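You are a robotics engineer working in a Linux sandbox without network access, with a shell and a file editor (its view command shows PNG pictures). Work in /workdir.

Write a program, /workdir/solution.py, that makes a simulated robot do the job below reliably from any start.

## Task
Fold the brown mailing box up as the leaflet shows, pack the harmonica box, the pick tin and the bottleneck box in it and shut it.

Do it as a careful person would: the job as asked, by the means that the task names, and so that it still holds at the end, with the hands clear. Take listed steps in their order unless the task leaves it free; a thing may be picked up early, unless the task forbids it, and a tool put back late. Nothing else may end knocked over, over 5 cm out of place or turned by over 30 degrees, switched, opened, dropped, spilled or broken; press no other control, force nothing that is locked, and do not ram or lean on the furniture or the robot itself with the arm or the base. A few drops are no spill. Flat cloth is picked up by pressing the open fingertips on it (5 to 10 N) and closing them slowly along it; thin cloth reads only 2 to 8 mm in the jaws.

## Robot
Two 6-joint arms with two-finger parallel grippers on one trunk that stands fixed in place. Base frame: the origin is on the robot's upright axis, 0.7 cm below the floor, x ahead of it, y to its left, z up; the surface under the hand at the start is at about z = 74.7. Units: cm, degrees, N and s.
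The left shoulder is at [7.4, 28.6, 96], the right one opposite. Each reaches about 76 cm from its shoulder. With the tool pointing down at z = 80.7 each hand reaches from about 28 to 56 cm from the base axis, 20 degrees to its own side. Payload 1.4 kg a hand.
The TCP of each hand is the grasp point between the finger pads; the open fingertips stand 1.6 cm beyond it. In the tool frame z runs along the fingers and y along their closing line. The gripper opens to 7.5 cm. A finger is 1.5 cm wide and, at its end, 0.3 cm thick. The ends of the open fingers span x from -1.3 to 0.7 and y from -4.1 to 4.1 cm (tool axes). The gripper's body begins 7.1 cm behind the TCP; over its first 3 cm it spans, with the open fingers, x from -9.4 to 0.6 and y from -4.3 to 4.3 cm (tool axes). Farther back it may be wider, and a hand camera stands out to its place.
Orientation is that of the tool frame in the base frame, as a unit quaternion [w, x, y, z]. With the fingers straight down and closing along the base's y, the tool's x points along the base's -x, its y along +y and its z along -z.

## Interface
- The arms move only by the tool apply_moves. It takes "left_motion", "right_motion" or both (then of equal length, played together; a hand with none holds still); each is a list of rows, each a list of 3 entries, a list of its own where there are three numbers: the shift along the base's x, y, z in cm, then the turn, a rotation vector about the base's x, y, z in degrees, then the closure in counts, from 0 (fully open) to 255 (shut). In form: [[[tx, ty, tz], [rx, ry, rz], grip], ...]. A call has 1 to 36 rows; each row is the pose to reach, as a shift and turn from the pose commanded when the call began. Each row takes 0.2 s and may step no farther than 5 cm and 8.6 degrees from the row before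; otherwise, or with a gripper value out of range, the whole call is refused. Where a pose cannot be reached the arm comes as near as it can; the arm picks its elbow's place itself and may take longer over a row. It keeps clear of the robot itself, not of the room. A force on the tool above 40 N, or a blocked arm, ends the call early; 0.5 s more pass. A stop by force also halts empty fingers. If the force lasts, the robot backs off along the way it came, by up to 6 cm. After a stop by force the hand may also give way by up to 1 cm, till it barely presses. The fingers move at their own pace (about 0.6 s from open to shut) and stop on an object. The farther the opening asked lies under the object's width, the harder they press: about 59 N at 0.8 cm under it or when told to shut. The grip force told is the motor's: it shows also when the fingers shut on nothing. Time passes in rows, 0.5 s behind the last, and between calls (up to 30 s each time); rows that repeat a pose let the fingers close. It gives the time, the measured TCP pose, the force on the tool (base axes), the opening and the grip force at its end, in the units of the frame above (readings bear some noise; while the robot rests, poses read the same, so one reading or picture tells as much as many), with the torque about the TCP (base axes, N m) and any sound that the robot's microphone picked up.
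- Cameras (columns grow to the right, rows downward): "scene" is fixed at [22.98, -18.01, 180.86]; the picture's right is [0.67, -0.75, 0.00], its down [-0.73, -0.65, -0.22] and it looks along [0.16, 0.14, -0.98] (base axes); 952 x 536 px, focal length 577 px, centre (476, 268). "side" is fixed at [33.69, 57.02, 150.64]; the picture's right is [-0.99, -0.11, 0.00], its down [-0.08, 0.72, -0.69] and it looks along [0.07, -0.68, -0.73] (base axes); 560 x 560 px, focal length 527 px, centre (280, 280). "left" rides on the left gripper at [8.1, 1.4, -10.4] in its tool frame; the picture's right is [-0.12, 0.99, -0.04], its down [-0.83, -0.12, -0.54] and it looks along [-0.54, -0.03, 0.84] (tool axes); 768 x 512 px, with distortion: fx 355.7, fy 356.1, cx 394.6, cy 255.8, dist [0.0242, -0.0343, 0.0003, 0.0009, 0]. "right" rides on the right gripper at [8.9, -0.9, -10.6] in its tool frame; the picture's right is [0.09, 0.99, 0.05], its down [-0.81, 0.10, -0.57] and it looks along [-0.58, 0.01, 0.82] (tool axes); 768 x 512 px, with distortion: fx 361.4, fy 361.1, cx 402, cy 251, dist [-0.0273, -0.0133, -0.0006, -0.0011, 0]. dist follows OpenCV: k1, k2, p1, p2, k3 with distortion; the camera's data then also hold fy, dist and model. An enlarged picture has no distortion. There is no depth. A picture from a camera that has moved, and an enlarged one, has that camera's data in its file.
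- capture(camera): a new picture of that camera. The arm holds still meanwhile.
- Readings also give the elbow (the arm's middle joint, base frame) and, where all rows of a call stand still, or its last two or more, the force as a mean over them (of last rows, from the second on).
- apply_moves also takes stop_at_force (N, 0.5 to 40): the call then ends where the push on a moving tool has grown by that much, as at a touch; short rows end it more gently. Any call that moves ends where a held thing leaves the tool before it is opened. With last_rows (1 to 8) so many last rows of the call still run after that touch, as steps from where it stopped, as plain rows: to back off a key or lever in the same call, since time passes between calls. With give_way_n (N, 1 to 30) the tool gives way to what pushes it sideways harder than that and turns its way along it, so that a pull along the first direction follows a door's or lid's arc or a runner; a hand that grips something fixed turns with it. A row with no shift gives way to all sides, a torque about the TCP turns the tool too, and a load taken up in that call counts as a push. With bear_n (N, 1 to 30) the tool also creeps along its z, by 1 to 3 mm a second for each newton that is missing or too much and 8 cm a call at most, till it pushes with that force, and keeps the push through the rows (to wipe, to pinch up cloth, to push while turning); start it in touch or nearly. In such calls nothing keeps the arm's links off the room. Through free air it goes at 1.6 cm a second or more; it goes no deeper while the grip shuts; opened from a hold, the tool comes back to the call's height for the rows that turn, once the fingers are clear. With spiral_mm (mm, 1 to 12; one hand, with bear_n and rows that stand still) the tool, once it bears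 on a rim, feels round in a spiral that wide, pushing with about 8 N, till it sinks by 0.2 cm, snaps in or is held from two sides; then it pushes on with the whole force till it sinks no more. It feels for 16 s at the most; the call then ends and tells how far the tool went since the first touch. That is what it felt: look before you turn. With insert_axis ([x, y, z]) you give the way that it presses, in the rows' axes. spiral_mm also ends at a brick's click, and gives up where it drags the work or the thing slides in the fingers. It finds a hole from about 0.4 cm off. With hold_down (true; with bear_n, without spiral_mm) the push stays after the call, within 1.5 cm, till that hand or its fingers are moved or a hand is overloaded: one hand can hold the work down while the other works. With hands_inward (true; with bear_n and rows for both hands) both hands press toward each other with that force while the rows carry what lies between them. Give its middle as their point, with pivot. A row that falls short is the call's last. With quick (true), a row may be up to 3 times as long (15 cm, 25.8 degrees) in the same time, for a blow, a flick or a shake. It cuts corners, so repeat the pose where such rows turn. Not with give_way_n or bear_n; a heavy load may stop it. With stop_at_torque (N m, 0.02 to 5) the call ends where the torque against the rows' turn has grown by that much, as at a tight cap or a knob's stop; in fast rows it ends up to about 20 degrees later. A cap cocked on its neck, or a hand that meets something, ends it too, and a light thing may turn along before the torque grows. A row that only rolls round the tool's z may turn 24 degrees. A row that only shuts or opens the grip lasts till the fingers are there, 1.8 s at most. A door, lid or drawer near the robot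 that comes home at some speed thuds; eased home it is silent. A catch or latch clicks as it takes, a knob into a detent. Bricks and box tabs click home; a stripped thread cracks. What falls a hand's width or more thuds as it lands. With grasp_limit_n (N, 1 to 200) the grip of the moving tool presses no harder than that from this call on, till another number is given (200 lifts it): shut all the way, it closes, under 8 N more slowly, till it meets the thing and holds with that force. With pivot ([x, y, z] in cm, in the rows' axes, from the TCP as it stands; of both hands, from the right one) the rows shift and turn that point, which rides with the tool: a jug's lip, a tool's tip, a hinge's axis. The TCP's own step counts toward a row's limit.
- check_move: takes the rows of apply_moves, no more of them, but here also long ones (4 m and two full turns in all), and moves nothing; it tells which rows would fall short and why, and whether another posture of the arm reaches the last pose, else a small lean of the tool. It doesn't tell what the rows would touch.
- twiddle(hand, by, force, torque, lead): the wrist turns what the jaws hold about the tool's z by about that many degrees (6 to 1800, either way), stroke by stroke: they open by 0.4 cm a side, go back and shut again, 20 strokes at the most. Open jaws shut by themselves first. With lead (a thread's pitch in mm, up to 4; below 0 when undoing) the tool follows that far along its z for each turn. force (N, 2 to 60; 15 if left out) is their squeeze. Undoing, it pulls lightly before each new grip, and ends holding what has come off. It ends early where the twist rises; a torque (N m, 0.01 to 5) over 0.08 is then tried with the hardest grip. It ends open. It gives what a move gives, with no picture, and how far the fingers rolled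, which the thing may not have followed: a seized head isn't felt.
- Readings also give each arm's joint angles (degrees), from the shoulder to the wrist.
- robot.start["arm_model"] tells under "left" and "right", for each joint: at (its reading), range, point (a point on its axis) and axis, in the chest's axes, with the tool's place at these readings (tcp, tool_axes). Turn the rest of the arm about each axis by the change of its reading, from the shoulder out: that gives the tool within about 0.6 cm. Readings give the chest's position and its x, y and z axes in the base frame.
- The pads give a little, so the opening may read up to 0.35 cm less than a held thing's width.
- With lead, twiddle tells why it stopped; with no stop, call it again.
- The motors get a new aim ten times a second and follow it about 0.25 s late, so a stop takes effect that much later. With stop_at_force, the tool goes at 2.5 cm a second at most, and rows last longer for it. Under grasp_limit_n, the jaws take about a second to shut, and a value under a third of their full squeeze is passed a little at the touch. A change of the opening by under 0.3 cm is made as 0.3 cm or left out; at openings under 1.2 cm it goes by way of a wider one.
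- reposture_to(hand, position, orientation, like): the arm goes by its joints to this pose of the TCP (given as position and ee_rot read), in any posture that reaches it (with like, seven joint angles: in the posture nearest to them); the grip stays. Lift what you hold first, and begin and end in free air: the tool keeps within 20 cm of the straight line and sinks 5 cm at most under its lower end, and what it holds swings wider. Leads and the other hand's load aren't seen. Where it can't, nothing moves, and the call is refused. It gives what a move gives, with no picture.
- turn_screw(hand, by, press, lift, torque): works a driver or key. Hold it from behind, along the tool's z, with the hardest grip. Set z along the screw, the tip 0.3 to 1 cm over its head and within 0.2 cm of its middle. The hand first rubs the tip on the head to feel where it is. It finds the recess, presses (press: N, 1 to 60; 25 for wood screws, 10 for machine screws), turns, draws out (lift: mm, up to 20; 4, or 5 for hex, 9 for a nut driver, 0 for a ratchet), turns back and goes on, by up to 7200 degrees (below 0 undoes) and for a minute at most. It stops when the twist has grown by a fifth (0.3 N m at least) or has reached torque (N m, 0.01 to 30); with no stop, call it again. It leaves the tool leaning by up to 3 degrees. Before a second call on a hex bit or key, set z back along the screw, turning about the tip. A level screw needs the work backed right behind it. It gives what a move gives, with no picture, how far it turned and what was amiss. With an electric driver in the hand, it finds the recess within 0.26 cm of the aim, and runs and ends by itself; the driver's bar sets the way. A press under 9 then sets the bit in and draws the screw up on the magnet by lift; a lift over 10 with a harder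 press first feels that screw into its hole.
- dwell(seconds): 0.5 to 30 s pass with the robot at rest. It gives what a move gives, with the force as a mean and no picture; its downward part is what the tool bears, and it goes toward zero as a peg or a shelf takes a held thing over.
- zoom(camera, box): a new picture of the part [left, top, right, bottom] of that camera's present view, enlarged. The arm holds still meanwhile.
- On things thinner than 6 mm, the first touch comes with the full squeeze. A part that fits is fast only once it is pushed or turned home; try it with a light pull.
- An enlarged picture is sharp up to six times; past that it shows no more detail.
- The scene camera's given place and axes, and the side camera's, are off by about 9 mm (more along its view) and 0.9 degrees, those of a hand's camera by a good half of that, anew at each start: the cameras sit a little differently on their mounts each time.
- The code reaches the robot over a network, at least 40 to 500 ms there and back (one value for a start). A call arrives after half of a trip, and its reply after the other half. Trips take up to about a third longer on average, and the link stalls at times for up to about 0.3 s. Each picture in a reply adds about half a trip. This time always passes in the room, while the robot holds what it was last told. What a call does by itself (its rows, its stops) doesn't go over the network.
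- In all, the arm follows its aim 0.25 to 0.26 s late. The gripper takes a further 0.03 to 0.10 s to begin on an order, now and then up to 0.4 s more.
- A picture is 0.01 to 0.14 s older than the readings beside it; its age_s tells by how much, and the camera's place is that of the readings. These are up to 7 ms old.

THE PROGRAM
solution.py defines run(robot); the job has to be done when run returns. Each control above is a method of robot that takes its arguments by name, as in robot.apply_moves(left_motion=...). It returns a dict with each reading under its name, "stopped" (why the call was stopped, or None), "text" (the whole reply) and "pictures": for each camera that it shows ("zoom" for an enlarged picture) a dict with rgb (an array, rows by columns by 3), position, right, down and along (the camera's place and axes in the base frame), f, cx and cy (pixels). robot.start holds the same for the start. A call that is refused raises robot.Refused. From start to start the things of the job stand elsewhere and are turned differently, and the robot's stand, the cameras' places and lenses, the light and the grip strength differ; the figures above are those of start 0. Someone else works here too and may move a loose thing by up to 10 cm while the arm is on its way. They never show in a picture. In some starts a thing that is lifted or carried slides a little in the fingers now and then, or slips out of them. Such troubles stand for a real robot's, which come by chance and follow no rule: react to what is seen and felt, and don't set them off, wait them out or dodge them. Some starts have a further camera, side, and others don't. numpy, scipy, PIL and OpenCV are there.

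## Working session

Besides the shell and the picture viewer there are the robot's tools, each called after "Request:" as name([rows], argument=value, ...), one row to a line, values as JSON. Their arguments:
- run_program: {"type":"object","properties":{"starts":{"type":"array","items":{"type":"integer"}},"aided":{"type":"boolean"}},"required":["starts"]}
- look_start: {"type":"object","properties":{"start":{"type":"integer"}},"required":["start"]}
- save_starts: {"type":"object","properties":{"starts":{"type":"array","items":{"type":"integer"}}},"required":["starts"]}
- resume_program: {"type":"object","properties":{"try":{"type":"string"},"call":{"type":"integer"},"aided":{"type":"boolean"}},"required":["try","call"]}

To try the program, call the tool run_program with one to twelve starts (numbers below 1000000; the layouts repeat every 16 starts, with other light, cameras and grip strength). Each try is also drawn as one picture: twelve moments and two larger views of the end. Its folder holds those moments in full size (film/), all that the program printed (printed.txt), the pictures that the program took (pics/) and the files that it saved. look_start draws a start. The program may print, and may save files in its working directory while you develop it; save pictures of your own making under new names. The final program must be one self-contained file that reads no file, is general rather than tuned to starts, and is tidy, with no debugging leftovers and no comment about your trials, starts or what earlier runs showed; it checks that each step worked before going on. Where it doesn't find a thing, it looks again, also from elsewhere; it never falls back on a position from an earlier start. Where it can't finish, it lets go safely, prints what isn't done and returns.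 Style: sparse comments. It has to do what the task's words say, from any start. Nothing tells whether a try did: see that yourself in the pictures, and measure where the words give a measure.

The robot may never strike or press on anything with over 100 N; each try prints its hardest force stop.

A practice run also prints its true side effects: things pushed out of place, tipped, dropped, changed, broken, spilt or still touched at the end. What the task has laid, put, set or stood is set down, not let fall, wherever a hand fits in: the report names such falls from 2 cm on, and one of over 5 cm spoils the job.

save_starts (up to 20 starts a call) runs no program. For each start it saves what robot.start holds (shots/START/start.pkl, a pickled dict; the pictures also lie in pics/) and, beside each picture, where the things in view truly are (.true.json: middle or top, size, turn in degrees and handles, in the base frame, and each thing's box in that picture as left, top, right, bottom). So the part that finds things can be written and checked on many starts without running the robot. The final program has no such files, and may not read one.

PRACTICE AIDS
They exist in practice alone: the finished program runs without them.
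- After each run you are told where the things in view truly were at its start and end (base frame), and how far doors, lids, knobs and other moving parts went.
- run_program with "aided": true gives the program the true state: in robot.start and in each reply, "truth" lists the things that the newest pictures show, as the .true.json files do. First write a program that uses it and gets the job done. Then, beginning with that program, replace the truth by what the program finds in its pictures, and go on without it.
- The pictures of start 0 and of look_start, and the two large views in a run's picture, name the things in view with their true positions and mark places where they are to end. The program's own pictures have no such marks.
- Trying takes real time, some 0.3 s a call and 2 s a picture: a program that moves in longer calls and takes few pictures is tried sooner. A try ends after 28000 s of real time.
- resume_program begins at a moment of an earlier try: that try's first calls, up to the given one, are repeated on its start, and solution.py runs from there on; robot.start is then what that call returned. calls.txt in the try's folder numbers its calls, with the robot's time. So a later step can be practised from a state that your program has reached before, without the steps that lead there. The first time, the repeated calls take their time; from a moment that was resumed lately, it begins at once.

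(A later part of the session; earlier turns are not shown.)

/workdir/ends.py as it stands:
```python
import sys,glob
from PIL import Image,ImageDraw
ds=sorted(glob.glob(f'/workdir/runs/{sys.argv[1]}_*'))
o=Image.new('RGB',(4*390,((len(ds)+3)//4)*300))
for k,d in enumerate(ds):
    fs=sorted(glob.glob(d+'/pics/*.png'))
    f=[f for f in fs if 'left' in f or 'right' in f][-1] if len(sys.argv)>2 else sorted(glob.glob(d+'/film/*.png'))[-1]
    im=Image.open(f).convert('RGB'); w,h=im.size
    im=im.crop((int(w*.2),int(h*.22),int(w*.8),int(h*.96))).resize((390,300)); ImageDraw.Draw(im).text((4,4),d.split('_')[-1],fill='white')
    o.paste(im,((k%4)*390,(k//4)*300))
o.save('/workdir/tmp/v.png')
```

Request:
run_program(starts=[9604,9605,9606,9607,9608,9609,9610,9611,9612,9613,9614,9615], aided=false)

```text
start 9604: the program ran to its end; ended at 1098 s after 517 calls; force stops 0; side effects: none; picture: runs/113_start9604/film.png
truly, at the start (base frame, cm): brown mailing box middle [43.3, 5.6, 73.6], turned -5.0 degrees; harmonica box middle [54.2, -22.6, 75.6], turned -37.0 degrees; brown mailing box inside top [43.3, 5.8, 73.8], turned -5.0 degrees; pick tin middle [53.0, -32.1, 75.4], turned 121.0 degrees; bottleneck box middle [48.2, -37.4, 75.8], turned 154.0 degrees; teal band t-shirt middle [25.5, -53.4, 76.6], its own corners (two of the hem, then the upper outer ends) [[17.6, -53.0, 73.6], [24.9, -52.9, 73.6], [29.4, -63.7, 73.6], [20.9, -45.1, 73.6]], the middle of its top edge [33.6, -56.5, 74.0], 20% lying open; brown mailing box left side middle [32.1, 6.5, 73.6], turned to 0.0 degrees (shut 90.0, open 0.0); brown mailing box left front ear middle [31.1, -5.2, 73.6], turned to -0.0 degrees (shut 90.0, open 0.0); brown mailing box left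 back ear middle [33.1, 18.2, 73.6], turned to 0.0 degrees (shut 90.0, open 0.0); brown mailing box front wall middle [42.3, -6.1, 73.6], turned to -0.0 degrees (shut 90.0, open 0.0); brown mailing box wall top middle [42.1, -8.9, 73.6], turned to -0.0 degrees (shut 90.0, open 0.0); brown mailing box inner wall middle [41.8, -11.8, 73.6], turned to -0.0 degrees (shut 90.0, open 0.0); brown mailing box back wall middle [44.2, 17.3, 73.6], turned to -0.0 degrees (shut 90.0, open 0.0); folded teal t-shirt middle [54.7, -59.4, 76.4]; folded teal t-shirt middle [53.8, -59.3, 74.4]; brown mailing box right side middle [54.4, 4.7, 73.6], turned to 0.0 degrees (shut 90.0, open 0.0)
truly, at the end (base frame, cm): brown mailing box middle [40.3, -3.8, 73.6], turned -2.0 degrees; harmonica box middle [40.2, 0.2, 75.1], turned -2.0 degrees; brown mailing box inside top [40.3, -3.6, 73.8], turned -2.0 degrees; pick tin middle [35.8, -6.3, 74.9], turned 30.0 degrees; bottleneck box middle [43.1, -7.0, 75.2], turned 118.0 degrees; teal band t-shirt middle [25.5, -53.4, 76.6], its own corners (two of the hem, then the upper outer ends) [[17.6, -53.0, 73.6], [24.9, -52.9, 73.6], [29.4, -63.7, 73.6], [20.9, -45.1, 73.6]], the middle of its top edge [33.6, -56.5, 74.0], 20% lying open
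truly, parts that move: brown mailing box left side turns from 90 (shut) to 0 (open) degrees: 0 at the start, 0 to 137.1 on the way, 89.6 at the end; brown mailing box left front ear turns from 90 (shut) to 0 (open) degrees: -0 at the start, -5.2 to 130.9 on the way, 89.6 at the end; brown mailing box left back ear turns from 90 (shut) to 0 (open) degrees: 0 at the start, -5.2 to 151.3 on the way, 89.9 at the end; brown mailing box front wall turns from 90 (shut) to 0 (open) degrees: -0 at the start, -0 to 93.7 on the way, 89.5 at the end; brown mailing box wall top turns from 90 (shut) to 0 (open) degrees: -0 at the start, -0 to 97.4 on the way, 79.4 at the end; brown mailing box inner wall turns from 90 (shut) to 0 (open) degrees: -0 at the start, -0 to 109.3 on the way, 99.6 at the end; brown mailing box back wall turns from 90 (shut) to 0 (open) degrees: -0 at the start, -2.4 to 90.5 on the way, 87.7 at the end; brown mailing box right side turns from 90 (shut) to 0 (open) degrees: 0 at the start, 0 to 143 on the way, 89.6 at the end

start 9605: the program ran to its end; ended at 1080 s after 539 calls; force stops 0; side effects: none; picture: runs/113_start9605/film.png
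truly, at the start (base frame, cm): brown mailing box middle [45.8, 26.3, 73.3], turned 28.0 degrees; harmonica box middle [64.6, 2.2, 75.2], turned 137.0 degrees; brown mailing box inside top [45.8, 26.5, 73.5], turned 28.0 degrees; pick tin middle [61.9, -6.6, 75.1], turned -110.0 degrees; bottleneck box middle [54.8, -8.4, 75.6], turned 73.0 degrees; brown mailing box left side middle [36.0, 21.0, 73.3], turned to 0.0 degrees (shut 90.0, open 0.0); brown mailing box left front ear middle [41.5, 10.7, 73.3], turned to -0.0 degrees (shut 90.0, open 0.0); brown mailing box left back ear middle [30.5, 31.3, 73.3], turned to 0.0 degrees (shut 90.0, open 0.0); brown mailing box back wall middle [40.3, 36.7, 73.3], turned to -0.0 degrees (shut 90.0, open 0.0); order board middle [60.1, -4.6, 73.6], turned -41.0 degrees; brown mailing box left lid wing middle [25.9, 42.0, 73.3], turned to 0.0 degrees (shut 90.0, open 0.0); brown mailing box front wall middle [51.4, 16.0, 73.3], turned to -0.0 degrees (shut 90.0, open 0.0); brown mailing box inner wall middle [54.1, 10.9, 73.3], turned to -0.0 degrees (shut 90.0, open 0.0); brown mailing box wall top middle [52.7, 13.5, 73.3], turned to -0.0 degrees (shut 90.0, open 0.0); brown mailing box lid middle [35.0, 46.6, 73.3], turned to 0.0 degrees (shut 90.0, open 0.0); teal band t-shirt middle [44.8, -38.9, 76.3], its own corners (two of the hem, then the upper outer ends) [[37.0, -40.1, 73.3], [44.1, -38.6, 73.3], [50.6, -48.3, 73.3], [38.7, -31.7, 73.3]], the middle of its top edge [53.4, -40.5, 73.7], 20% lying open
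truly, at the end (base frame, cm): brown mailing box middle [38.0, -2.5, 73.3], turned -8.0 degrees; harmonica box middle [38.5, 1.9, 74.6], turned 171.0 degrees; brown mailing box inside top [38.0, -2.4, 73.5], turned -8.0 degrees; pick tin middle [33.4, -5.0, 74.5], turned -30.0 degrees; bottleneck box middle [40.4, -5.9, 75.0], turned 52.0 degrees; teal band t-shirt middle [44.8, -38.9, 76.3], its own corners (two of the hem, then the upper outer ends) [[37.0, -40.1, 73.3], [44.1, -38.6, 73.3], [50.6, -48.3, 73.3], [38.7, -31.7, 73.3]], the middle of its top edge [53.4, -40.5, 73.7], 20% lying open
truly, parts that move: brown mailing box left side turns from 90 (shut) to 0 (open) degrees: 0 at the start, 0 to 139.8 on the way, 89.6 at the end; brown mailing box left front ear turns from 90 (shut) to 0 (open) degrees: -0 at the start, -10.9 to 130.4 on the way, 89.6 at the end; brown mailing box left back ear turns from 90 (shut) to 0 (open) degrees: 0 at the start, -10.9 to 151.2 on the way, 89.9 at the end; brown mailing box back wall turns from 90 (shut) to 0 (open) degrees: -0 at the start, -2.4 to 90.5 on the way, 87.7 at the end; brown mailing box left lid wing turns from 90 (shut) to 0 (open) degrees: 0 at the start, 0 to 152.4 on the way, 90.2 at the end; brown mailing box front wall turns from 90 (shut) to 0 (open) degrees: -0 at the start, -0 to 93.3 on the way, 89.5 at the end; brown mailing box inner wall turns from 90 (shut) to 0 (open) degrees: -0 at the start, -0 to 109.1 on the way, 99.1 at the end; brown mailing box wall top turns from 90 (shut) to 0 (open) degrees: -0 at the start, -0 to 98.1 on the way, 80 at the end

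start 9606: the program ran to its end; ended at 1133 s after 576 calls; force stops 0; side effects: none; picture: runs/113_start9606/film.png
truly, at the start (base frame, cm): brown mailing box middle [41.5, 11.0, 75.0], turned 147.0 degrees; harmonica box middle [71.6, -26.1, 77.0], turned -93.0 degrees; brown mailing box inside top [41.4, 10.8, 75.1], turned 147.0 degrees; pick tin middle [65.6, -30.9, 76.9], turned -159.0 degrees; bottleneck box middle [57.6, -28.3, 77.2], turned -118.0 degrees; brown mailing box right back ear middle [25.8, 7.4, 75.0], turned to 0.0 degrees (shut 90.0, open 0.0); brown mailing box back wall middle [35.1, 1.2, 75.0], turned to -0.0 degrees (shut 90.0, open 0.0); brown mailing box right lid wing middle [20.2, -2.8, 75.0], turned to 0.0 degrees (shut 90.0, open 0.0); brown mailing box lid flap middle [23.0, -17.1, 75.0], turned to 0.0 degrees (shut 90.0, open 0.0); brown mailing box left lid wing middle [37.2, -14.1, 75.0], turned to 0.0 degrees (shut 90.0, open 0.0); brown mailing box lid middle [28.9, -8.2, 75.0], turned to -0.0 degrees (shut 90.0, open 0.0); brown mailing box right side middle [32.2, 17.2, 75.0], turned to 0.0 degrees (shut 90.0, open 0.0); brown mailing box left back ear middle [44.5, -4.9, 75.0], turned to 0.0 degrees (shut 90.0, open 0.0); brown mailing box left side middle [50.9, 4.8, 75.0], turned to -0.0 degrees (shut 90.0, open 0.0); teal band t-shirt middle [32.2, -49.1, 78.0], its own corners (two of the hem, then the upper outer ends) [[24.3, -48.6, 75.0], [31.6, -48.7, 75.0], [36.0, -59.5, 74.9], [27.7, -40.8, 74.9]], the middle of its top edge [40.3, -52.3, 75.3], 20% lying open; brown mailing box right front ear middle [38.6, 27.0, 75.0], turned to -0.0 degrees (shut 90.0, open 0.0)
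truly, at the end (base frame, cm): brown mailing box middle [40.0, 4.4, 75.0], turned 175.0 degrees; harmonica box middle [39.6, -0.3, 76.3], turned 176.0 degrees; brown mailing box inside top [40.0, 4.2, 75.1], turned 175.0 degrees; pick tin middle [36.0, 6.7, 76.3], turned 167.0 degrees; bottleneck box middle [43.0, 6.7, 76.6], turned -34.0 degrees; teal band t-shirt middle [32.2, -49.1, 78.0], its own corners (two of the hem, then the upper outer ends) [[24.3, -48.6, 75.0], [31.6, -48.7, 75.0], [36.0, -59.5, 74.9], [27.7, -40.8, 74.9]], the middle of its top edge [40.3, -52.3, 75.3], 20% lying open
truly, parts that move: brown mailing box right back ear turns from 90 (shut) to 0 (open) degrees: 0 at the start, -14.1 to 150.7 on the way, 89.9 at the end; brown mailing box back wall turns from 90 (shut) to 0 (open) degrees: -0 at the start, -2.4 to 90.5 on the way, 87.7 at the end; brown mailing box right lid wing turns from 90 (shut) to 0 (open) degrees: 0 at the start, 0 to 156.5 on the way, 92.7 at the end; brown mailing box lid flap turns from 90 (shut) to 0 (open) degrees: 0 at the start, 0 to 106.9 on the way, 85.3 at the end; brown mailing box left lid wing turns from 90 (shut) to 0 (open) degrees: 0 at the start, 0 to 159 on the way, 94.1 at the end; brown mailing box lid turns from 90 (shut) to 0 (open) degrees: -0 at the start, -2.2 to 94.5 on the way, 94.5 at the end; brown mailing box right side turns from 90 (shut) to 0 (open) degrees: 0 at the start, 0 to 141.4 on the way, 89.6 at the end; brown mailing box left back ear turns from 90 (shut) to 0 (open) degrees: 0 at the start, -14.3 to 151.4 on the way, 89.9 at the end

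start 9607: the program ran to its end; ended at 1168 s after 534 calls; force stops 0; side effects: none; picture: runs/113_start9607/film.png
truly, at the start (base frame, cm): brown mailing box middle [36.7, 19.4, 73.7], turned 170.0 degrees; harmonica box middle [66.9, 11.5, 75.8], turned 157.0 degrees; brown mailing box inside top [36.7, 19.2, 73.9], turned 170.0 degrees; pick tin middle [66.4, 4.9, 75.6], turned 166.0 degrees; bottleneck box middle [61.2, -2.2, 76.0], turned 83.0 degrees; teal band t-shirt middle [32.4, -41.2, 76.7], its own corners (two of the hem, then the upper outer ends) [[24.5, -41.4, 73.7], [31.7, -40.8, 73.7], [37.0, -51.3, 73.7], [27.2, -33.4, 73.7]], the middle of its top edge [40.7, -43.8, 74.1], 20% lying open; brown mailing box right side middle [25.6, 21.2, 73.7], turned to 0.0 degrees (shut 90.0, open 0.0); brown mailing box front wall middle [38.7, 30.9, 73.7], turned to -0.0 degrees (shut 90.0, open 0.0); brown mailing box back wall middle [34.7, 7.8, 73.7], turned to -0.0 degrees (shut 90.0, open 0.0); brown mailing box left side middle [47.8, 17.5, 73.7], turned to 0.0 degrees (shut 90.0, open 0.0); brown mailing box right front ear middle [27.6, 32.8, 73.7], turned to -0.0 degrees (shut 90.0, open 0.0); brown mailing box wall top middle [39.1, 33.8, 73.7], turned to -0.0 degrees (shut 90.0, open 0.0); brown mailing box right back ear middle [23.7, 9.7, 73.7], turned to 0.0 degrees (shut 90.0, open 0.0); brown mailing box inner wall middle [39.6, 36.6, 73.7], turned to 0.0 degrees (shut 90.0, open 0.0); brown mailing box left front ear middle [49.7, 29.1, 73.7], turned to -0.0 degrees (shut 90.0, open 0.0); brown mailing box left back ear middle [45.8, 6.0, 73.7], turned to 0.0 degrees (shut 90.0, open 0.0)
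truly, at the end (base frame, cm): brown mailing box middle [41.4, 3.4, 73.7], turned 171.0 degrees; harmonica box middle [40.8, -1.0, 75.2], turned 170.0 degrees; brown mailing box inside top [41.4, 3.2, 73.9], turned 171.0 degrees; pick tin middle [45.5, 5.5, 75.0], turned 126.0 degrees; bottleneck box middle [38.6, 6.2, 75.4], turned -8.0 degrees; teal band t-shirt middle [32.4, -41.2, 76.7], its own corners (two of the hem, then the upper outer ends) [[24.5, -41.4, 73.7], [31.7, -40.8, 73.7], [37.0, -51.3, 73.7], [27.2, -33.4, 73.7]], the middle of its top edge [40.7, -43.8, 74.1], 21% lying open
truly, parts that move: brown mailing box right side turns from 90 (shut) to 0 (open) degrees: 0 at the start, 0 to 139.2 on the way, 89.6 at the end; brown mailing box front wall turns from 90 (shut) to 0 (open) degrees: -0 at the start, -0 to 93.3 on the way, 89.5 at the end; brown mailing box back wall turns from 90 (shut) to 0 (open) degrees: -0 at the start, -2.9 to 90.5 on the way, 87.7 at the end; brown mailing box left side turns from 90 (shut) to 0 (open) degrees: 0 at the start, 0 to 146.5 on the way, 89.6 at the end; brown mailing box right front ear turns from 90 (shut) to 0 (open) degrees: -0 at the start, -9.6 to 130.8 on the way, 89.6 at the end; brown mailing box wall top turns from 90 (shut) to 0 (open) degrees: -0 at the start, -0 to 97.7 on the way, 80.3 at the end; brown mailing box right back ear turns from 90 (shut) to 0 (open) degrees: 0 at the start, -9.5 to 151.2 on the way, 89.9 at the end; brown mailing box inner wall turns from 90 (shut) to 0 (open) degrees: 0 at the start, 0 to 106.5 on the way, 98.8 at the end

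start 9608: the program ran to its end; ended at 1164 s after 602 calls; force stops 0; side effects: none; picture: runs/113_start9608/film.png
truly, at the start (base frame, cm): brown mailing box middle [30.0, 8.8, 73.8], turned 169.0 degrees; harmonica box middle [55.1, -11.5, 75.9], turned -164.0 degrees; brown mailing box inside top [30.0, 8.6, 73.9], turned 169.0 degrees; pick tin middle [58.2, -19.2, 75.6], turned -130.0 degrees; bottleneck box middle [56.3, -27.4, 76.2], turned 127.0 degrees; teal band t-shirt middle [27.1, -55.1, 76.8], its own corners (two of the hem, then the upper outer ends) [[19.2, -55.4, 73.8], [26.4, -54.7, 73.8], [31.8, -65.1, 73.8], [21.8, -47.3, 73.8]], the middle of its top edge [35.4, -57.5, 74.1], 20% lying open; brown mailing box right side middle [19.0, 10.9, 73.8], turned to 0.0 degrees (shut 90.0, open 0.0); brown mailing box back wall middle [27.8, -2.7, 73.8], turned to -0.0 degrees (shut 90.0, open 0.0); folded teal t-shirt middle [53.7, -55.6, 76.6]; brown mailing box right back ear middle [16.8, -0.5, 73.8], turned to 0.0 degrees (shut 90.0, open 0.0); brown mailing box front wall middle [32.2, 20.3, 73.8], turned to -0.0 degrees (shut 90.0, open 0.0); brown mailing box left side middle [41.0, 6.7, 73.8], turned to 0.0 degrees (shut 90.0, open 0.0); folded teal t-shirt middle [53.0, -55.2, 74.6]; brown mailing box right front ear middle [21.2, 22.5, 73.8], turned to -0.0 degrees (shut 90.0, open 0.0); brown mailing box wall top middle [32.8, 23.2, 73.8], turned to -0.0 degrees (shut 90.0, open 0.0); brown mailing box left back ear middle [38.8, -4.8, 73.8], turned to 0.0 degrees (shut 90.0, open 0.0)
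truly, at the end (base frame, cm): brown mailing box middle [38.3, 2.7, 73.8], turned 168.0 degrees; harmonica box middle [38.6, 6.7, 75.2], turned 168.0 degrees; brown mailing box inside top [38.3, 2.5, 73.9], turned 168.0 degrees; pick tin middle [41.4, -0.7, 75.0], turned -140.0 degrees; bottleneck box middle [34.5, 0.6, 75.5], turned 139.0 degrees; teal band t-shirt middle [27.1, -55.1, 76.8], its own corners (two of the hem, then the upper outer ends) [[19.2, -55.4, 73.8], [26.4, -54.7, 73.8], [31.8, -65.1, 73.8], [21.8, -47.3, 73.8]], the middle of its top edge [35.4, -57.5, 74.1], 20% lying open; folded teal t-shirt middle [53.7, -55.6, 76.6]; folded teal t-shirt middle [53.0, -55.2, 74.6]
truly, parts that move: brown mailing box right side turns from 90 (shut) to 0 (open) degrees: 0 at the start, 0 to 141.3 on the way, 90.8 at the end; brown mailing box back wall turns from 90 (shut) to 0 (open) degrees: -0 at the start, -2.6 to 90.5 on the way, 87.7 at the end; brown mailing box right back ear turns from 90 (shut) to 0 (open) degrees: 0 at the start, -14 to 151.1 on the way, 89.5 at the end; brown mailing box front wall turns from 90 (shut) to 0 (open) degrees: -0 at the start, -0 to 93.3 on the way, 89.5 at the end; brown mailing box left side turns from 90 (shut) to 0 (open) degrees: 0 at the start, 0 to 140.3 on the way, 89.6 at the end; brown mailing box right front ear turns from 90 (shut) to 0 (open) degrees: -0 at the start, -14 to 131.2 on the way, 89.6 at the end; brown mailing box wall top turns from 90 (shut) to 0 (open) degrees: -0 at the start, -0 to 97.1 on the way, 79.8 at the end; brown mailing box left back ear turns from 90 (shut) to 0 (open) degrees: 0 at the start, -11.9 to 151.5 on the way, 89.8 at the end

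start 9609: the program ran to its end; ended at 1276 s after 575 calls; force stops 0; side effects: none; picture: runs/113_start9609/film.png
truly, at the start (base frame, cm): brown mailing box middle [39.7, 15.2, 75.1], turned -166.0 degrees; harmonica box middle [67.7, 13.6, 77.0], turned -152.0 degrees; brown mailing box inside top [39.7, 15.0, 75.2], turned -166.0 degrees; pick tin middle [67.9, 7.5, 77.0], turned -119.0 degrees; bottleneck box middle [65.2, -0.6, 77.2], turned -57.0 degrees; brown mailing box front wall middle [36.9, 26.5, 75.1], turned to -0.0 degrees (shut 90.0, open 0.0); brown mailing box wall top middle [36.2, 29.3, 75.1], turned to -0.0 degrees (shut 90.0, open 0.0); brown mailing box inner wall middle [35.5, 32.1, 75.1], turned to 0.0 degrees (shut 90.0, open 0.0); brown mailing box right front ear middle [26.0, 23.9, 75.1], turned to -0.0 degrees (shut 90.0, open 0.0); teal band t-shirt middle [43.2, -45.3, 78.1], its own corners (two of the hem, then the upper outer ends) [[35.3, -46.0, 75.1], [42.5, -45.0, 75.0], [48.4, -55.0, 75.0], [37.5, -37.8, 75.0]], the middle of its top edge [51.6, -47.3, 75.4], 20% lying open; brown mailing box left front ear middle [47.8, 29.2, 75.1], turned to -0.0 degrees (shut 90.0, open 0.0); brown mailing box right side middle [28.8, 12.5, 75.1], turned to 0.0 degrees (shut 90.0, open 0.0); brown mailing box left side middle [50.6, 17.8, 75.1], turned to 0.0 degrees (shut 90.0, open 0.0); brown mailing box back wall middle [42.5, 3.8, 75.1], turned to -0.0 degrees (shut 90.0, open 0.0); brown mailing box right back ear middle [31.6, 1.2, 75.1], turned to 0.0 degrees (shut 90.0, open 0.0); brown mailing box left back ear middle [53.3, 6.5, 75.1], turned to 0.0 degrees (shut 90.0, open 0.0)
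truly, at the end (base frame, cm): brown mailing box middle [42.6, 4.3, 75.1], turned 174.0 degrees; harmonica box middle [41.8, 0.4, 76.4], turned 173.0 degrees; brown mailing box inside top [42.6, 4.1, 75.2], turned 174.0 degrees; pick tin middle [46.6, 6.6, 76.4], turned -126.0 degrees; bottleneck box middle [39.5, 7.8, 76.6], turned 23.0 degrees; teal band t-shirt middle [43.5, -44.5, 77.8], its own corners (two of the hem, then the upper outer ends) [[35.2, -46.0, 75.1], [42.5, -45.0, 75.0], [48.5, -55.0, 75.0], [37.5, -37.8, 75.0]], the middle of its top edge [51.7, -47.4, 75.4], 20% lying open
truly, parts that move: brown mailing box front wall turns from 90 (shut) to 0 (open) degrees: -0 at the start, -0 to 93.4 on the way, 89.5 at the end; brown mailing box wall top turns from 90 (shut) to 0 (open) degrees: -0 at the start, -0 to 97.3 on the way, 79.8 at the end; brown mailing box inner wall turns from 90 (shut) to 0 (open) degrees: 0 at the start, 0 to 109.5 on the way, 99.3 at the end; brown mailing box right front ear turns from 90 (shut) to 0 (open) degrees: -0 at the start, -10 to 131.9 on the way, 89.6 at the end; brown mailing box left front ear turns from 90 (shut) to 0 (open) degrees: -0 at the start, -13.3 to 131.8 on the way, 89.6 at the end; brown mailing box right side turns from 90 (shut) to 0 (open) degrees: 0 at the start, 0 to 139.4 on the way, 89.6 at the end; brown mailing box left side turns from 90 (shut) to 0 (open) degrees: 0 at the start, 0 to 141 on the way, 89.6 at the end; brown mailing box back wall turns from 90 (shut) to 0 (open) degrees: -0 at the start, -2.5 to 90.5 on the way, 87.7 at the end

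start 9610: the program ran to its end; ended at 1134 s after 561 calls; force stops 0; side effects: none; picture: runs/113_start9610/film.png
truly, at the start (base frame, cm): brown mailing box middle [38.5, 14.1, 74.4], turned 164.0 degrees; harmonica box middle [59.8, -23.0, 76.4], turned -25.0 degrees; brown mailing box inside top [38.5, 14.0, 74.6], turned 164.0 degrees; pick tin middle [61.7, -15.2, 76.3], turned 22.0 degrees; bottleneck box middle [68.2, -9.4, 76.6], turned 163.0 degrees; brown mailing box lid flap middle [29.5, -18.3, 74.4], turned to 0.0 degrees (shut 90.0, open 0.0); brown mailing box left lid wing middle [42.1, -11.0, 74.4], turned to 0.0 degrees (shut 90.0, open 0.0); brown mailing box lid middle [32.4, -7.9, 74.4], turned to 0.0 degrees (shut 90.0, open 0.0); brown mailing box right back ear middle [24.6, 5.9, 74.4], turned to 0.0 degrees (shut 90.0, open 0.0); brown mailing box right lid wing middle [22.4, -5.5, 74.4], turned to 0.0 degrees (shut 90.0, open 0.0); brown mailing box right side middle [27.7, 17.2, 74.4], turned to 0.0 degrees (shut 90.0, open 0.0); brown mailing box back wall middle [35.4, 2.8, 74.4], turned to -0.0 degrees (shut 90.0, open 0.0); brown mailing box left back ear middle [46.2, -0.1, 74.4], turned to 0.0 degrees (shut 90.0, open 0.0); brown mailing box right front ear middle [30.9, 28.5, 74.4], turned to -0.0 degrees (shut 90.0, open 0.0); teal band t-shirt middle [30.7, -48.8, 77.4], its own corners (two of the hem, then the upper outer ends) [[22.8, -48.4, 74.4], [30.1, -48.4, 74.4], [34.4, -59.2, 74.4], [26.2, -40.6, 74.4]], the middle of its top edge [38.8, -52.1, 74.8], 20% lying open; brown mailing box front wall middle [41.7, 25.4, 74.4], turned to -0.0 degrees (shut 90.0, open 0.0)
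truly, at the end (base frame, cm): brown mailing box middle [39.4, 2.5, 74.4], turned 173.0 degrees; harmonica box middle [38.6, -2.1, 75.8], turned -7.0 degrees; brown mailing box inside top [39.4, 2.3, 74.6], turned 173.0 degrees; pick tin middle [35.6, 5.1, 75.7], turned -14.0 degrees; bottleneck box middle [42.7, 4.6, 76.0], turned 174.0 degrees; teal band t-shirt middle [30.7, -48.8, 77.4], its own corners (two of the hem, then the upper outer ends) [[22.8, -48.4, 74.4], [30.1, -48.4, 74.4], [34.4, -59.2, 74.4], [26.2, -40.6, 74.4]], the middle of its top edge [38.8, -52.1, 74.8], 20% lying open
truly, parts that move: brown mailing box lid flap turns from 90 (shut) to 0 (open) degrees: 0 at the start, 0 to 106 on the way, 85.3 at the end; brown mailing box left lid wing turns from 90 (shut) to 0 (open) degrees: 0 at the start, 0 to 160.7 on the way, 95.2 at the end; brown mailing box lid turns from 90 (shut) to 0 (open) degrees: 0 at the start, -1.4 to 94.5 on the way, 94.5 at the end; brown mailing box right back ear turns from 90 (shut) to 0 (open) degrees: 0 at the start, -10.3 to 150.5 on the way, 89.8 at the end; brown mailing box right lid wing turns from 90 (shut) to 0 (open) degrees: 0 at the start, 0 to 152.8 on the way, 90.7 at the end; brown mailing box right side turns from 90 (shut) to 0 (open) degrees: 0 at the start, 0 to 139.6 on the way, 89.6 at the end; brown mailing box back wall turns from 90 (shut) to 0 (open) degrees: -0 at the start, -2.4 to 90.5 on the way, 87.7 at the end; brown mailing box left back ear turns from 90 (shut) to 0 (open) degrees: 0 at the start, -21.4 to 151.4 on the way, 89.8 at the end

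start 9611: the program ran to its end; ended at 1186 s after 571 calls; force stops 0; side effects: none; picture: runs/113_start9611/film.png
truly, at the start (base frame, cm): brown mailing box middle [25.0, 19.3, 74.4], turned -179.0 degrees; harmonica box middle [56.7, 9.6, 76.5], turned 158.0 degrees; brown mailing box inside top [25.0, 19.1, 74.5], turned -179.0 degrees; pick tin middle [55.8, 4.0, 76.3], turned -140.0 degrees; bottleneck box middle [52.3, -3.9, 76.8], turned 149.0 degrees; teal band t-shirt middle [31.3, -43.9, 77.4], its own corners (two of the hem, then the upper outer ends) [[23.5, -45.3, 74.4], [30.6, -43.6, 74.4], [37.4, -53.1, 74.4], [25.0, -36.9, 74.4]], the middle of its top edge [39.9, -45.1, 74.7], 20% lying open; brown mailing box front wall middle [24.7, 31.0, 74.4], turned to -0.0 degrees (shut 90.0, open 0.0); brown mailing box left front ear middle [35.9, 31.3, 74.4], turned to -0.0 degrees (shut 90.0, open 0.0); brown mailing box left side middle [36.2, 19.6, 74.4], turned to 0.0 degrees (shut 90.0, open 0.0); brown mailing box wall top middle [24.6, 33.9, 74.4], turned to -0.0 degrees (shut 90.0, open 0.0); brown mailing box inner wall middle [24.6, 36.7, 74.4], turned to 0.0 degrees (shut 90.0, open 0.0); brown mailing box back wall middle [25.3, 7.6, 74.4], turned to -0.0 degrees (shut 90.0, open 0.0); brown mailing box left back ear middle [36.5, 7.9, 74.4], turned to 0.0 degrees (shut 90.0, open 0.0); folded teal t-shirt middle [56.8, -41.1, 77.2]; folded teal t-shirt middle [56.0, -41.3, 75.2]; brown mailing box lid flap middle [25.8, -14.4, 74.4], turned to 0.0 degrees (shut 90.0, open 0.0)
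truly, at the end (base frame, cm): brown mailing box middle [37.4, 2.9, 74.4], turned -174.0 degrees; harmonica box middle [37.4, -1.0, 75.9], turned -174.0 degrees; brown mailing box inside top [37.5, 2.8, 74.5], turned -174.0 degrees; pick tin middle [40.9, 6.1, 75.7], turned 168.0 degrees; bottleneck box middle [33.6, 5.5, 76.1], turned -143.0 degrees; teal band t-shirt middle [31.3, -43.9, 77.4], its own corners (two of the hem, then the upper outer ends) [[23.5, -45.3, 74.4], [30.6, -43.6, 74.4], [37.4, -53.1, 74.4], [25.0, -36.9, 74.4]], the middle of its top edge [39.9, -45.1, 74.7], 20% lying open
truly, parts that move: brown mailing box front wall turns from 90 (shut) to 0 (open) degrees: -0 at the start, -0 to 93.4 on the way, 89.5 at the end; brown mailing box left front ear turns from 90 (shut) to 0 (open) degrees: -0 at the start, -13.6 to 131.5 on the way, 89.6 at the end; brown mailing box left side turns from 90 (shut) to 0 (open) degrees: 0 at the start, 0 to 141.2 on the way, 89.6 at the end; brown mailing box wall top turns from 90 (shut) to 0 (open) degrees: -0 at the start, -0 to 97.2 on the way, 79.5 at the end; brown mailing box inner wall turns from 90 (shut) to 0 (open) degrees: 0 at the start, 0 to 110 on the way, 99.5 at the end; brown mailing box back wall turns from 90 (shut) to 0 (open) degrees: -0 at the start, -2.4 to 90.5 on the way, 87.9 at the end; brown mailing box left back ear turns from 90 (shut) to 0 (open) degrees: 0 at the start, -13.6 to 152.1 on the way, 90.1 at the end; brown mailing box lid flap turns from 90 (shut) to 0 (open) degrees: 0 at the start, 0 to 106.8 on the way, 85.5 at the end

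start 9612: the program ran to its end; ended at 1210 s after 553 calls; force stops 0; side effects: none; picture: runs/113_start9612/film.png
truly, at the start (base frame, cm): brown mailing box middle [48.3, 5.5, 73.2], turned 9.0 degrees; harmonica box middle [74.6, -37.8, 75.2], turned 9.0 degrees; brown mailing box inside top [48.3, 5.7, 73.3], turned 9.0 degrees; pick tin middle [71.1, -30.6, 75.1], turned 124.0 degrees; bottleneck box middle [70.8, -21.1, 75.6], turned 47.0 degrees; brown mailing box left side middle [37.2, 3.7, 73.2], turned to 0.0 degrees (shut 90.0, open 0.0); brown mailing box left back ear middle [35.3, 15.2, 73.2], turned to 0.0 degrees (shut 90.0, open 0.0); brown mailing box left front ear middle [39.1, -7.9, 73.2], turned to -0.0 degrees (shut 90.0, open 0.0); brown mailing box back wall middle [46.4, 17.1, 73.2], turned to -0.0 degrees (shut 90.0, open 0.0); brown mailing box left lid wing middle [34.5, 26.8, 73.2], turned to 0.0 degrees (shut 90.0, open 0.0); brown mailing box front wall middle [50.2, -6.1, 73.2], turned to -0.0 degrees (shut 90.0, open 0.0); brown mailing box wall top middle [50.6, -8.9, 73.2], turned to -0.0 degrees (shut 90.0, open 0.0); brown mailing box inner wall middle [51.1, -11.7, 73.2], turned to -0.0 degrees (shut 90.0, open 0.0); brown mailing box lid middle [44.6, 28.1, 73.2], turned to 0.0 degrees (shut 90.0, open 0.0); brown mailing box right side middle [59.3, 7.3, 73.2], turned to 0.0 degrees (shut 90.0, open 0.0); teal band t-shirt middle [38.6, -56.1, 76.2], its own corners (two of the hem, then the upper outer ends) [[30.7, -55.9, 73.2], [38.0, -55.7, 73.2], [42.7, -66.4, 73.1], [33.8, -48.0, 73.1]], the middle of its top edge [46.8, -59.1, 73.5], 20% lying open
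truly, at the end (base frame, cm): brown mailing box middle [41.3, -5.4, 73.2], turned 3.0 degrees; harmonica box middle [41.0, -1.4, 74.5], turned 4.0 degrees; brown mailing box inside top [41.3, -5.2, 73.3], turned 3.0 degrees; pick tin middle [37.3, -8.2, 74.4], turned -142.0 degrees; bottleneck box middle [44.7, -8.4, 74.9], turned 62.0 degrees; teal band t-shirt middle [38.6, -56.1, 76.2], its own corners (two of the hem, then the upper outer ends) [[30.7, -55.9, 73.2], [38.0, -55.7, 73.2], [42.7, -66.4, 73.1], [33.8, -48.0, 73.1]], the middle of its top edge [46.8, -59.1, 73.5], 20% lying open
truly, parts that move: brown mailing box left side turns from 90 (shut) to 0 (open) degrees: 0 at the start, 0 to 139.7 on the way, 89.6 at the end; brown mailing box left back ear turns from 90 (shut) to 0 (open) degrees: 0 at the start, -10.5 to 150.6 on the way, 89.9 at the end; brown mailing box left front ear turns from 90 (shut) to 0 (open) degrees: -0 at the start, -10.6 to 130.9 on the way, 89.6 at the end; brown mailing box back wall turns from 90 (shut) to 0 (open) degrees: -0 at the start, -2.4 to 90.5 on the way, 87.7 at the end; brown mailing box left lid wing turns from 90 (shut) to 0 (open) degrees: 0 at the start, 0 to 154.6 on the way, 91.9 at the end; brown mailing box front wall turns from 90 (shut) to 0 (open) degrees: -0 at the start, -0 to 93.4 on the way, 89.5 at the end; brown mailing box wall top turns from 90 (shut) to 0 (open) degrees: -0 at the start, -0 to 97.4 on the way, 80.3 at the end; brown mailing box inner wall turns from 90 (shut) to 0 (open) degrees: -0 at the start, -0 to 106.6 on the way, 98.8 at the end

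start 9613: the program ran to its end; ended at 1205 s after 571 calls; force stops 0; side effects: none; picture: runs/113_start9613/film.png
truly, at the start (base frame, cm): brown mailing box middle [41.3, 11.0, 74.8], turned 160.0 degrees; harmonica box middle [72.6, -12.1, 76.9], turned 165.0 degrees; brown mailing box inside top [41.2, 10.8, 75.0], turned 160.0 degrees; pick tin middle [74.0, -19.9, 76.6], turned -129.0 degrees; bottleneck box middle [74.0, -28.2, 77.1], turned -24.0 degrees; brown mailing box right side middle [30.8, 14.9, 74.8], turned to -0.0 degrees (shut 90.0, open 0.0); brown mailing box right back ear middle [26.7, 4.0, 74.8], turned to 0.0 degrees (shut 90.0, open 0.0); teal band t-shirt middle [44.1, -51.4, 77.9], its own corners (two of the hem, then the upper outer ends) [[36.2, -52.2, 74.8], [43.4, -51.0, 74.8], [49.5, -61.0, 74.8], [38.2, -44.0, 74.8]], the middle of its top edge [52.6, -53.2, 75.2], 20% lying open; brown mailing box back wall middle [37.2, 0.0, 74.8], turned to -0.0 degrees (shut 90.0, open 0.0); brown mailing box right front ear middle [34.9, 25.9, 74.8], turned to -0.0 degrees (shut 90.0, open 0.0); brown mailing box front wall middle [45.4, 22.0, 74.8], turned to -0.0 degrees (shut 90.0, open 0.0); brown mailing box right lid wing middle [23.6, -7.3, 74.8], turned to 0.0 degrees (shut 90.0, open 0.0); brown mailing box left side middle [51.8, 7.1, 74.8], turned to -0.0 degrees (shut 90.0, open 0.0); brown mailing box lid middle [33.3, -10.5, 74.8], turned to -0.0 degrees (shut 90.0, open 0.0); brown mailing box wall top middle [46.4, 24.7, 74.8], turned to -0.0 degrees (shut 90.0, open 0.0); brown mailing box left back ear middle [47.7, -3.9, 74.8], turned to 0.0 degrees (shut 90.0, open 0.0)
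truly, at the end (base frame, cm): brown mailing box middle [44.0, 13.3, 74.8], turned 177.0 degrees; harmonica box middle [44.3, 17.9, 76.3], turned 177.0 degrees; brown mailing box inside top [44.0, 13.1, 75.0], turned 177.0 degrees; pick tin middle [39.7, 11.0, 76.0], turned -133.0 degrees; bottleneck box middle [47.2, 10.6, 76.5], turned -3.0 degrees; teal band t-shirt middle [44.1, -51.4, 77.9], its own corners (two of the hem, then the upper outer ends) [[36.2, -52.2, 74.8], [43.4, -51.0, 74.8], [49.5, -61.0, 74.8], [38.2, -44.0, 74.8]], the middle of its top edge [52.6, -53.2, 75.2], 20% lying open; brown mailing box right front ear middle [38.8, 22.4, 77.4], turned to 89.6 degrees (shut 90.0, open 0.0)
truly, parts that move: brown mailing box right side turns from 90 (shut) to 0 (open) degrees: -0 at the start, -0 to 141.2 on the way, 89.6 at the end; brown mailing box right back ear turns from 90 (shut) to 0 (open) degrees: 0 at the start, -13.7 to 150.3 on the way, 89.9 at the end; brown mailing box back wall turns from 90 (shut) to 0 (open) degrees: -0 at the start, -2.4 to 90.5 on the way, 87.7 at the end; brown mailing box right front ear turns from 90 (shut) to 0 (open) degrees: -0 at the start, -13.7 to 131.2 on the way, 89.6 at the end; brown mailing box front wall turns from 90 (shut) to 0 (open) degrees: -0 at the start, -0 to 93.4 on the way, 89.5 at the end; brown mailing box right lid wing turns from 90 (shut) to 0 (open) degrees: 0 at the start, 0 to 155.3 on the way, 92.2 at the end; brown mailing box left side turns from 90 (shut) to 0 (open) degrees: -0 at the start, -0 to 141.7 on the way, 89.6 at the end; brown mailing box lid turns from 90 (shut) to 0 (open) degrees: -0 at the start, -1.2 to 94.5 on the way, 94.5 at the end

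start 9614: the program ran to its end; ended at 1163 s after 589 calls; force stops 0; side effects: none; picture: runs/113_start9614/film.png
truly, at the start (base frame, cm): brown mailing box middle [41.0, 12.0, 74.0], turned 137.0 degrees; harmonica box middle [60.7, -1.0, 76.1], turned 42.0 degrees; brown mailing box inside top [40.9, 11.9, 74.2], turned 137.0 degrees; pick tin middle [64.0, -6.7, 75.9], turned -154.0 degrees; bottleneck box middle [70.3, -10.8, 76.3], turned -91.0 degrees; brown mailing box left lid wing middle [32.5, -11.9, 74.0], turned to 0.0 degrees (shut 90.0, open 0.0); brown mailing box right back ear middle [24.9, 11.2, 74.0], turned to 0.0 degrees (shut 90.0, open 0.0); brown mailing box right side middle [32.9, 19.7, 74.0], turned to 0.0 degrees (shut 90.0, open 0.0); brown mailing box lid middle [25.3, -4.6, 74.0], turned to -0.0 degrees (shut 90.0, open 0.0); brown mailing box back wall middle [33.0, 3.5, 74.0], turned to -0.0 degrees (shut 90.0, open 0.0); brown mailing box left back ear middle [41.1, -4.2, 74.0], turned to 0.0 degrees (shut 90.0, open 0.0); brown mailing box lid flap middle [17.9, -12.4, 74.0], turned to -0.0 degrees (shut 90.0, open 0.0); brown mailing box right lid wing middle [17.6, 2.1, 74.0], turned to 0.0 degrees (shut 90.0, open 0.0); brown mailing box right front ear middle [41.0, 28.3, 74.0], turned to -0.0 degrees (shut 90.0, open 0.0); brown mailing box front wall middle [49.1, 20.5, 74.0], turned to -0.0 degrees (shut 90.0, open 0.0); brown mailing box left side middle [49.2, 4.3, 74.0], turned to -0.0 degrees (shut 90.0, open 0.0)
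truly, at the end (base frame, cm): brown mailing box middle [42.1, 2.8, 74.0], turned 174.0 degrees; harmonica box middle [41.2, -1.6, 75.5], turned -5.0 degrees; brown mailing box inside top [42.1, 2.6, 74.2], turned 174.0 degrees; pick tin middle [38.0, 5.4, 75.2], turned 170.0 degrees; bottleneck box middle [45.3, 5.4, 75.6], turned -95.0 degrees; teal band t-shirt middle [43.1, -50.0, 77.0], its own corners (two of the hem, then the upper outer ends) [[35.3, -51.2, 74.0], [42.4, -49.7, 74.0], [49.0, -59.3, 74.0], [37.0, -42.9, 74.0]], the middle of its top edge [51.7, -51.5, 74.4], 20% lying open
truly, parts that move: brown mailing box left lid wing turns from 90 (shut) to 0 (open) degrees: 0 at the start, 0 to 161.7 on the way, 95.9 at the end; brown mailing box right back ear turns from 90 (shut) to 0 (open) degrees: 0 at the start, -9.2 to 150.2 on the way, 89.9 at the end; brown mailing box right side turns from 90 (shut) to 0 (open) degrees: 0 at the start, 0 to 139.1 on the way, 89.6 at the end; brown mailing box lid turns from 90 (shut) to 0 (open) degrees: -0 at the start, -1 to 94.5 on the way, 94.5 at the end; brown mailing box back wall turns from 90 (shut) to 0 (open) degrees: -0 at the start, -2.6 to 90.5 on the way, 87.7 at the end; brown mailing box left back ear turns from 90 (shut) to 0 (open) degrees: 0 at the start, -16.8 to 151.7 on the way, 89.9 at the end; brown mailing box lid flap turns from 90 (shut) to 0 (open) degrees: -0 at the start, -0 to 106.1 on the way, 85.3 at the end; brown mailing box right lid wing turns from 90 (shut) to 0 (open) degrees: 0 at the start, 0 to 157.4 on the way, 93.2 at the end

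start 9615: the program ran to its end; ended at 1364 s after 612 calls; force stops 0; side effects: none; picture: runs/113_start9615/film.png
truly, at the start (base frame, cm): brown mailing box middle [28.7, 8.4, 74.3], turned 176.0 degrees; harmonica box middle [53.8, -2.1, 76.3], turned -169.0 degrees; brown mailing box inside top [28.7, 8.2, 74.4], turned 176.0 degrees; pick tin middle [56.7, -7.8, 76.2], turned -61.0 degrees; bottleneck box middle [57.7, -16.8, 76.6], turned 84.0 degrees; brown mailing box lid middle [27.1, -14.5, 74.3], turned to 0.0 degrees (shut 90.0, open 0.0); brown mailing box right side middle [17.5, 9.2, 74.3], turned to 0.0 degrees (shut 90.0, open 0.0); brown mailing box left lid wing middle [37.2, -15.5, 74.3], turned to 0.0 degrees (shut 90.0, open 0.0); brown mailing box lid flap middle [26.3, -25.2, 74.3], turned to 0.0 degrees (shut 90.0, open 0.0); brown mailing box front wall middle [29.5, 20.1, 74.3], turned to -0.0 degrees (shut 90.0, open 0.0); brown mailing box right front ear middle [18.4, 20.9, 74.3], turned to -0.0 degrees (shut 90.0, open 0.0); brown mailing box right lid wing middle [16.9, -14.1, 74.3], turned to 0.0 degrees (shut 90.0, open 0.0); brown mailing box back wall middle [27.9, -3.3, 74.3], turned to -0.0 degrees (shut 90.0, open 0.0); brown mailing box wall top middle [29.7, 23.0, 74.3], turned to -0.0 degrees (shut 90.0, open 0.0); brown mailing box left side middle [39.9, 7.6, 74.3], turned to 0.0 degrees (shut 90.0, open 0.0); brown mailing box right back ear middle [16.7, -2.5, 74.3], turned to 0.0 degrees (shut 90.0, open 0.0)
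truly, at the end (base frame, cm): brown mailing box middle [37.0, 2.4, 74.3], turned -175.0 degrees; harmonica box middle [32.6, 2.3, 75.7], turned 95.0 degrees; brown mailing box inside top [37.1, 2.2, 74.4], turned -175.0 degrees; pick tin middle [39.3, -1.6, 75.6], turned -114.0 degrees; bottleneck box middle [39.1, 5.7, 76.0], turned 95.0 degrees; teal band t-shirt middle [28.4, -49.9, 77.3], its own corners (two of the hem, then the upper outer ends) [[20.5, -50.4, 74.3], [27.7, -49.5, 74.3], [33.4, -59.7, 74.2], [22.9, -42.2, 74.2]], the middle of its top edge [36.8, -52.1, 74.6], 20% lying open; folded teal t-shirt middle [54.2, -58.8, 77.1]; folded teal t-shirt middle [53.6, -58.2, 75.1]
truly, parts that move: brown mailing box lid turns from 90 (shut) to 0 (open) degrees: 0 at the start, -1.1 to 94.5 on the way, 94.5 at the end; brown mailing box right side turns from 90 (shut) to 0 (open) degrees: 0 at the start, 0 to 140.8 on the way, 89.6 at the end; brown mailing box left lid wing turns from 90 (shut) to 0 (open) degrees: 0 at the start, 0 to 156.8 on the way, 92.9 at the end; brown mailing box lid flap turns from 90 (shut) to 0 (open) degrees: 0 at the start, 0 to 106.4 on the way, 85.3 at the end; brown mailing box front wall turns from 90 (shut) to 0 (open) degrees: -0 at the start, -0 to 93.4 on the way, 89.5 at the end; brown mailing box right front ear turns from 90 (shut) to 0 (open) degrees: -0 at the start, -12.8 to 130.8 on the way, 89.6 at the end; brown mailing box right lid wing turns from 90 (shut) to 0 (open) degrees: 0 at the start, 0 to 156.4 on the way, 92.5 at the end; brown mailing box back wall turns from 90 (shut) to 0 (open) degrees: -0 at the start, -2.5 to 90.5 on the way, 87.7 at the end
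```

```bash
cd /workdir && for d in runs/113_start*; do echo "== $d: $(cat $d/printed.txt | tail -3)"; done; python3 ends.py 113; cp solution.py old/final_113.py; cp -r src old/src_113
```

```text
== runs/113_start9604: 
== runs/113_start9605: 
== runs/113_start9606: 
== runs/113_start9607: 
== runs/113_start9608: 
== runs/113_start9609: 
== runs/113_start9610: 
== runs/113_start9611: 
== runs/113_start9612: 
== runs/113_start9613: 
== runs/113_start9614: 
== runs/113_start9615: 
```

View /workdir/tmp/v.png

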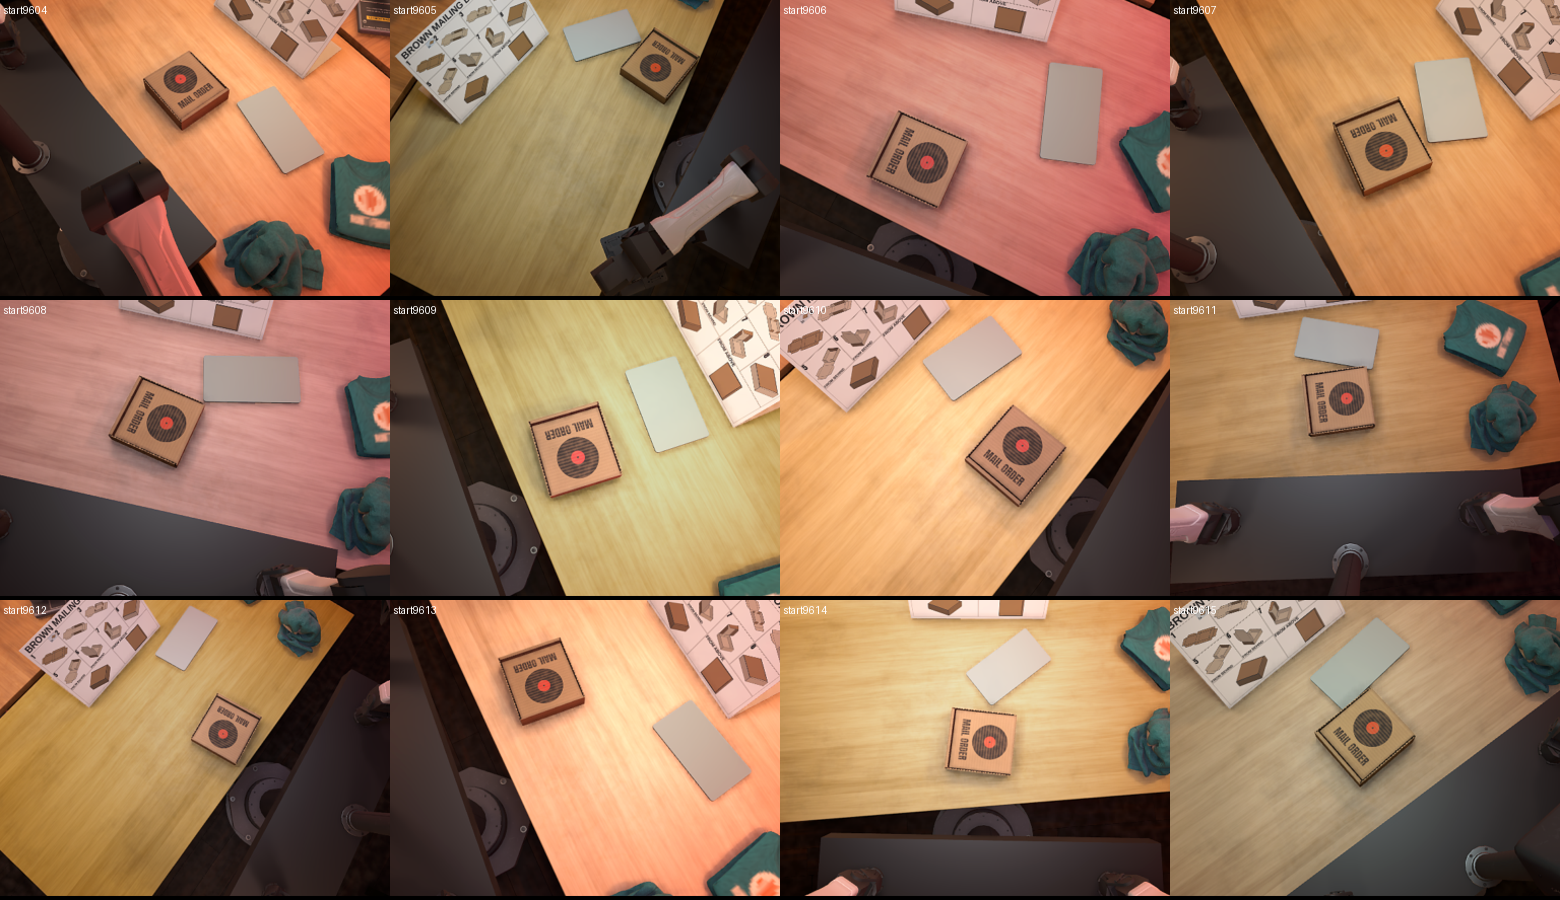

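```bash
cd /workdir && cmp solution.py old/final_113.py && echo same && grep -nE "open\(|pickle|truth|imwrite|\.save\(|print\(" solution.py; head -20 solution.py
```

```text
same
2261:        print('Not done: %s (%s).' % (', '.join(name for name, _ in todo), trouble))
"""Folds a card mailing box from its flat blank, packs three things into it and shuts it."""
import collections
import contextlib
import copy
import itertools
import re

import cv2
import numpy as np
from numpy.linalg import inv, norm
from scipy.fft import fft2, ifft2
from scipy.sparse.csgraph import dijkstra
from scipy.spatial import KDTree
from scipy.spatial.distance import cdist
from scipy.spatial.transform import Rotation

EX, EY, EZ = np.eye(3)


class Trouble(Exception):
```

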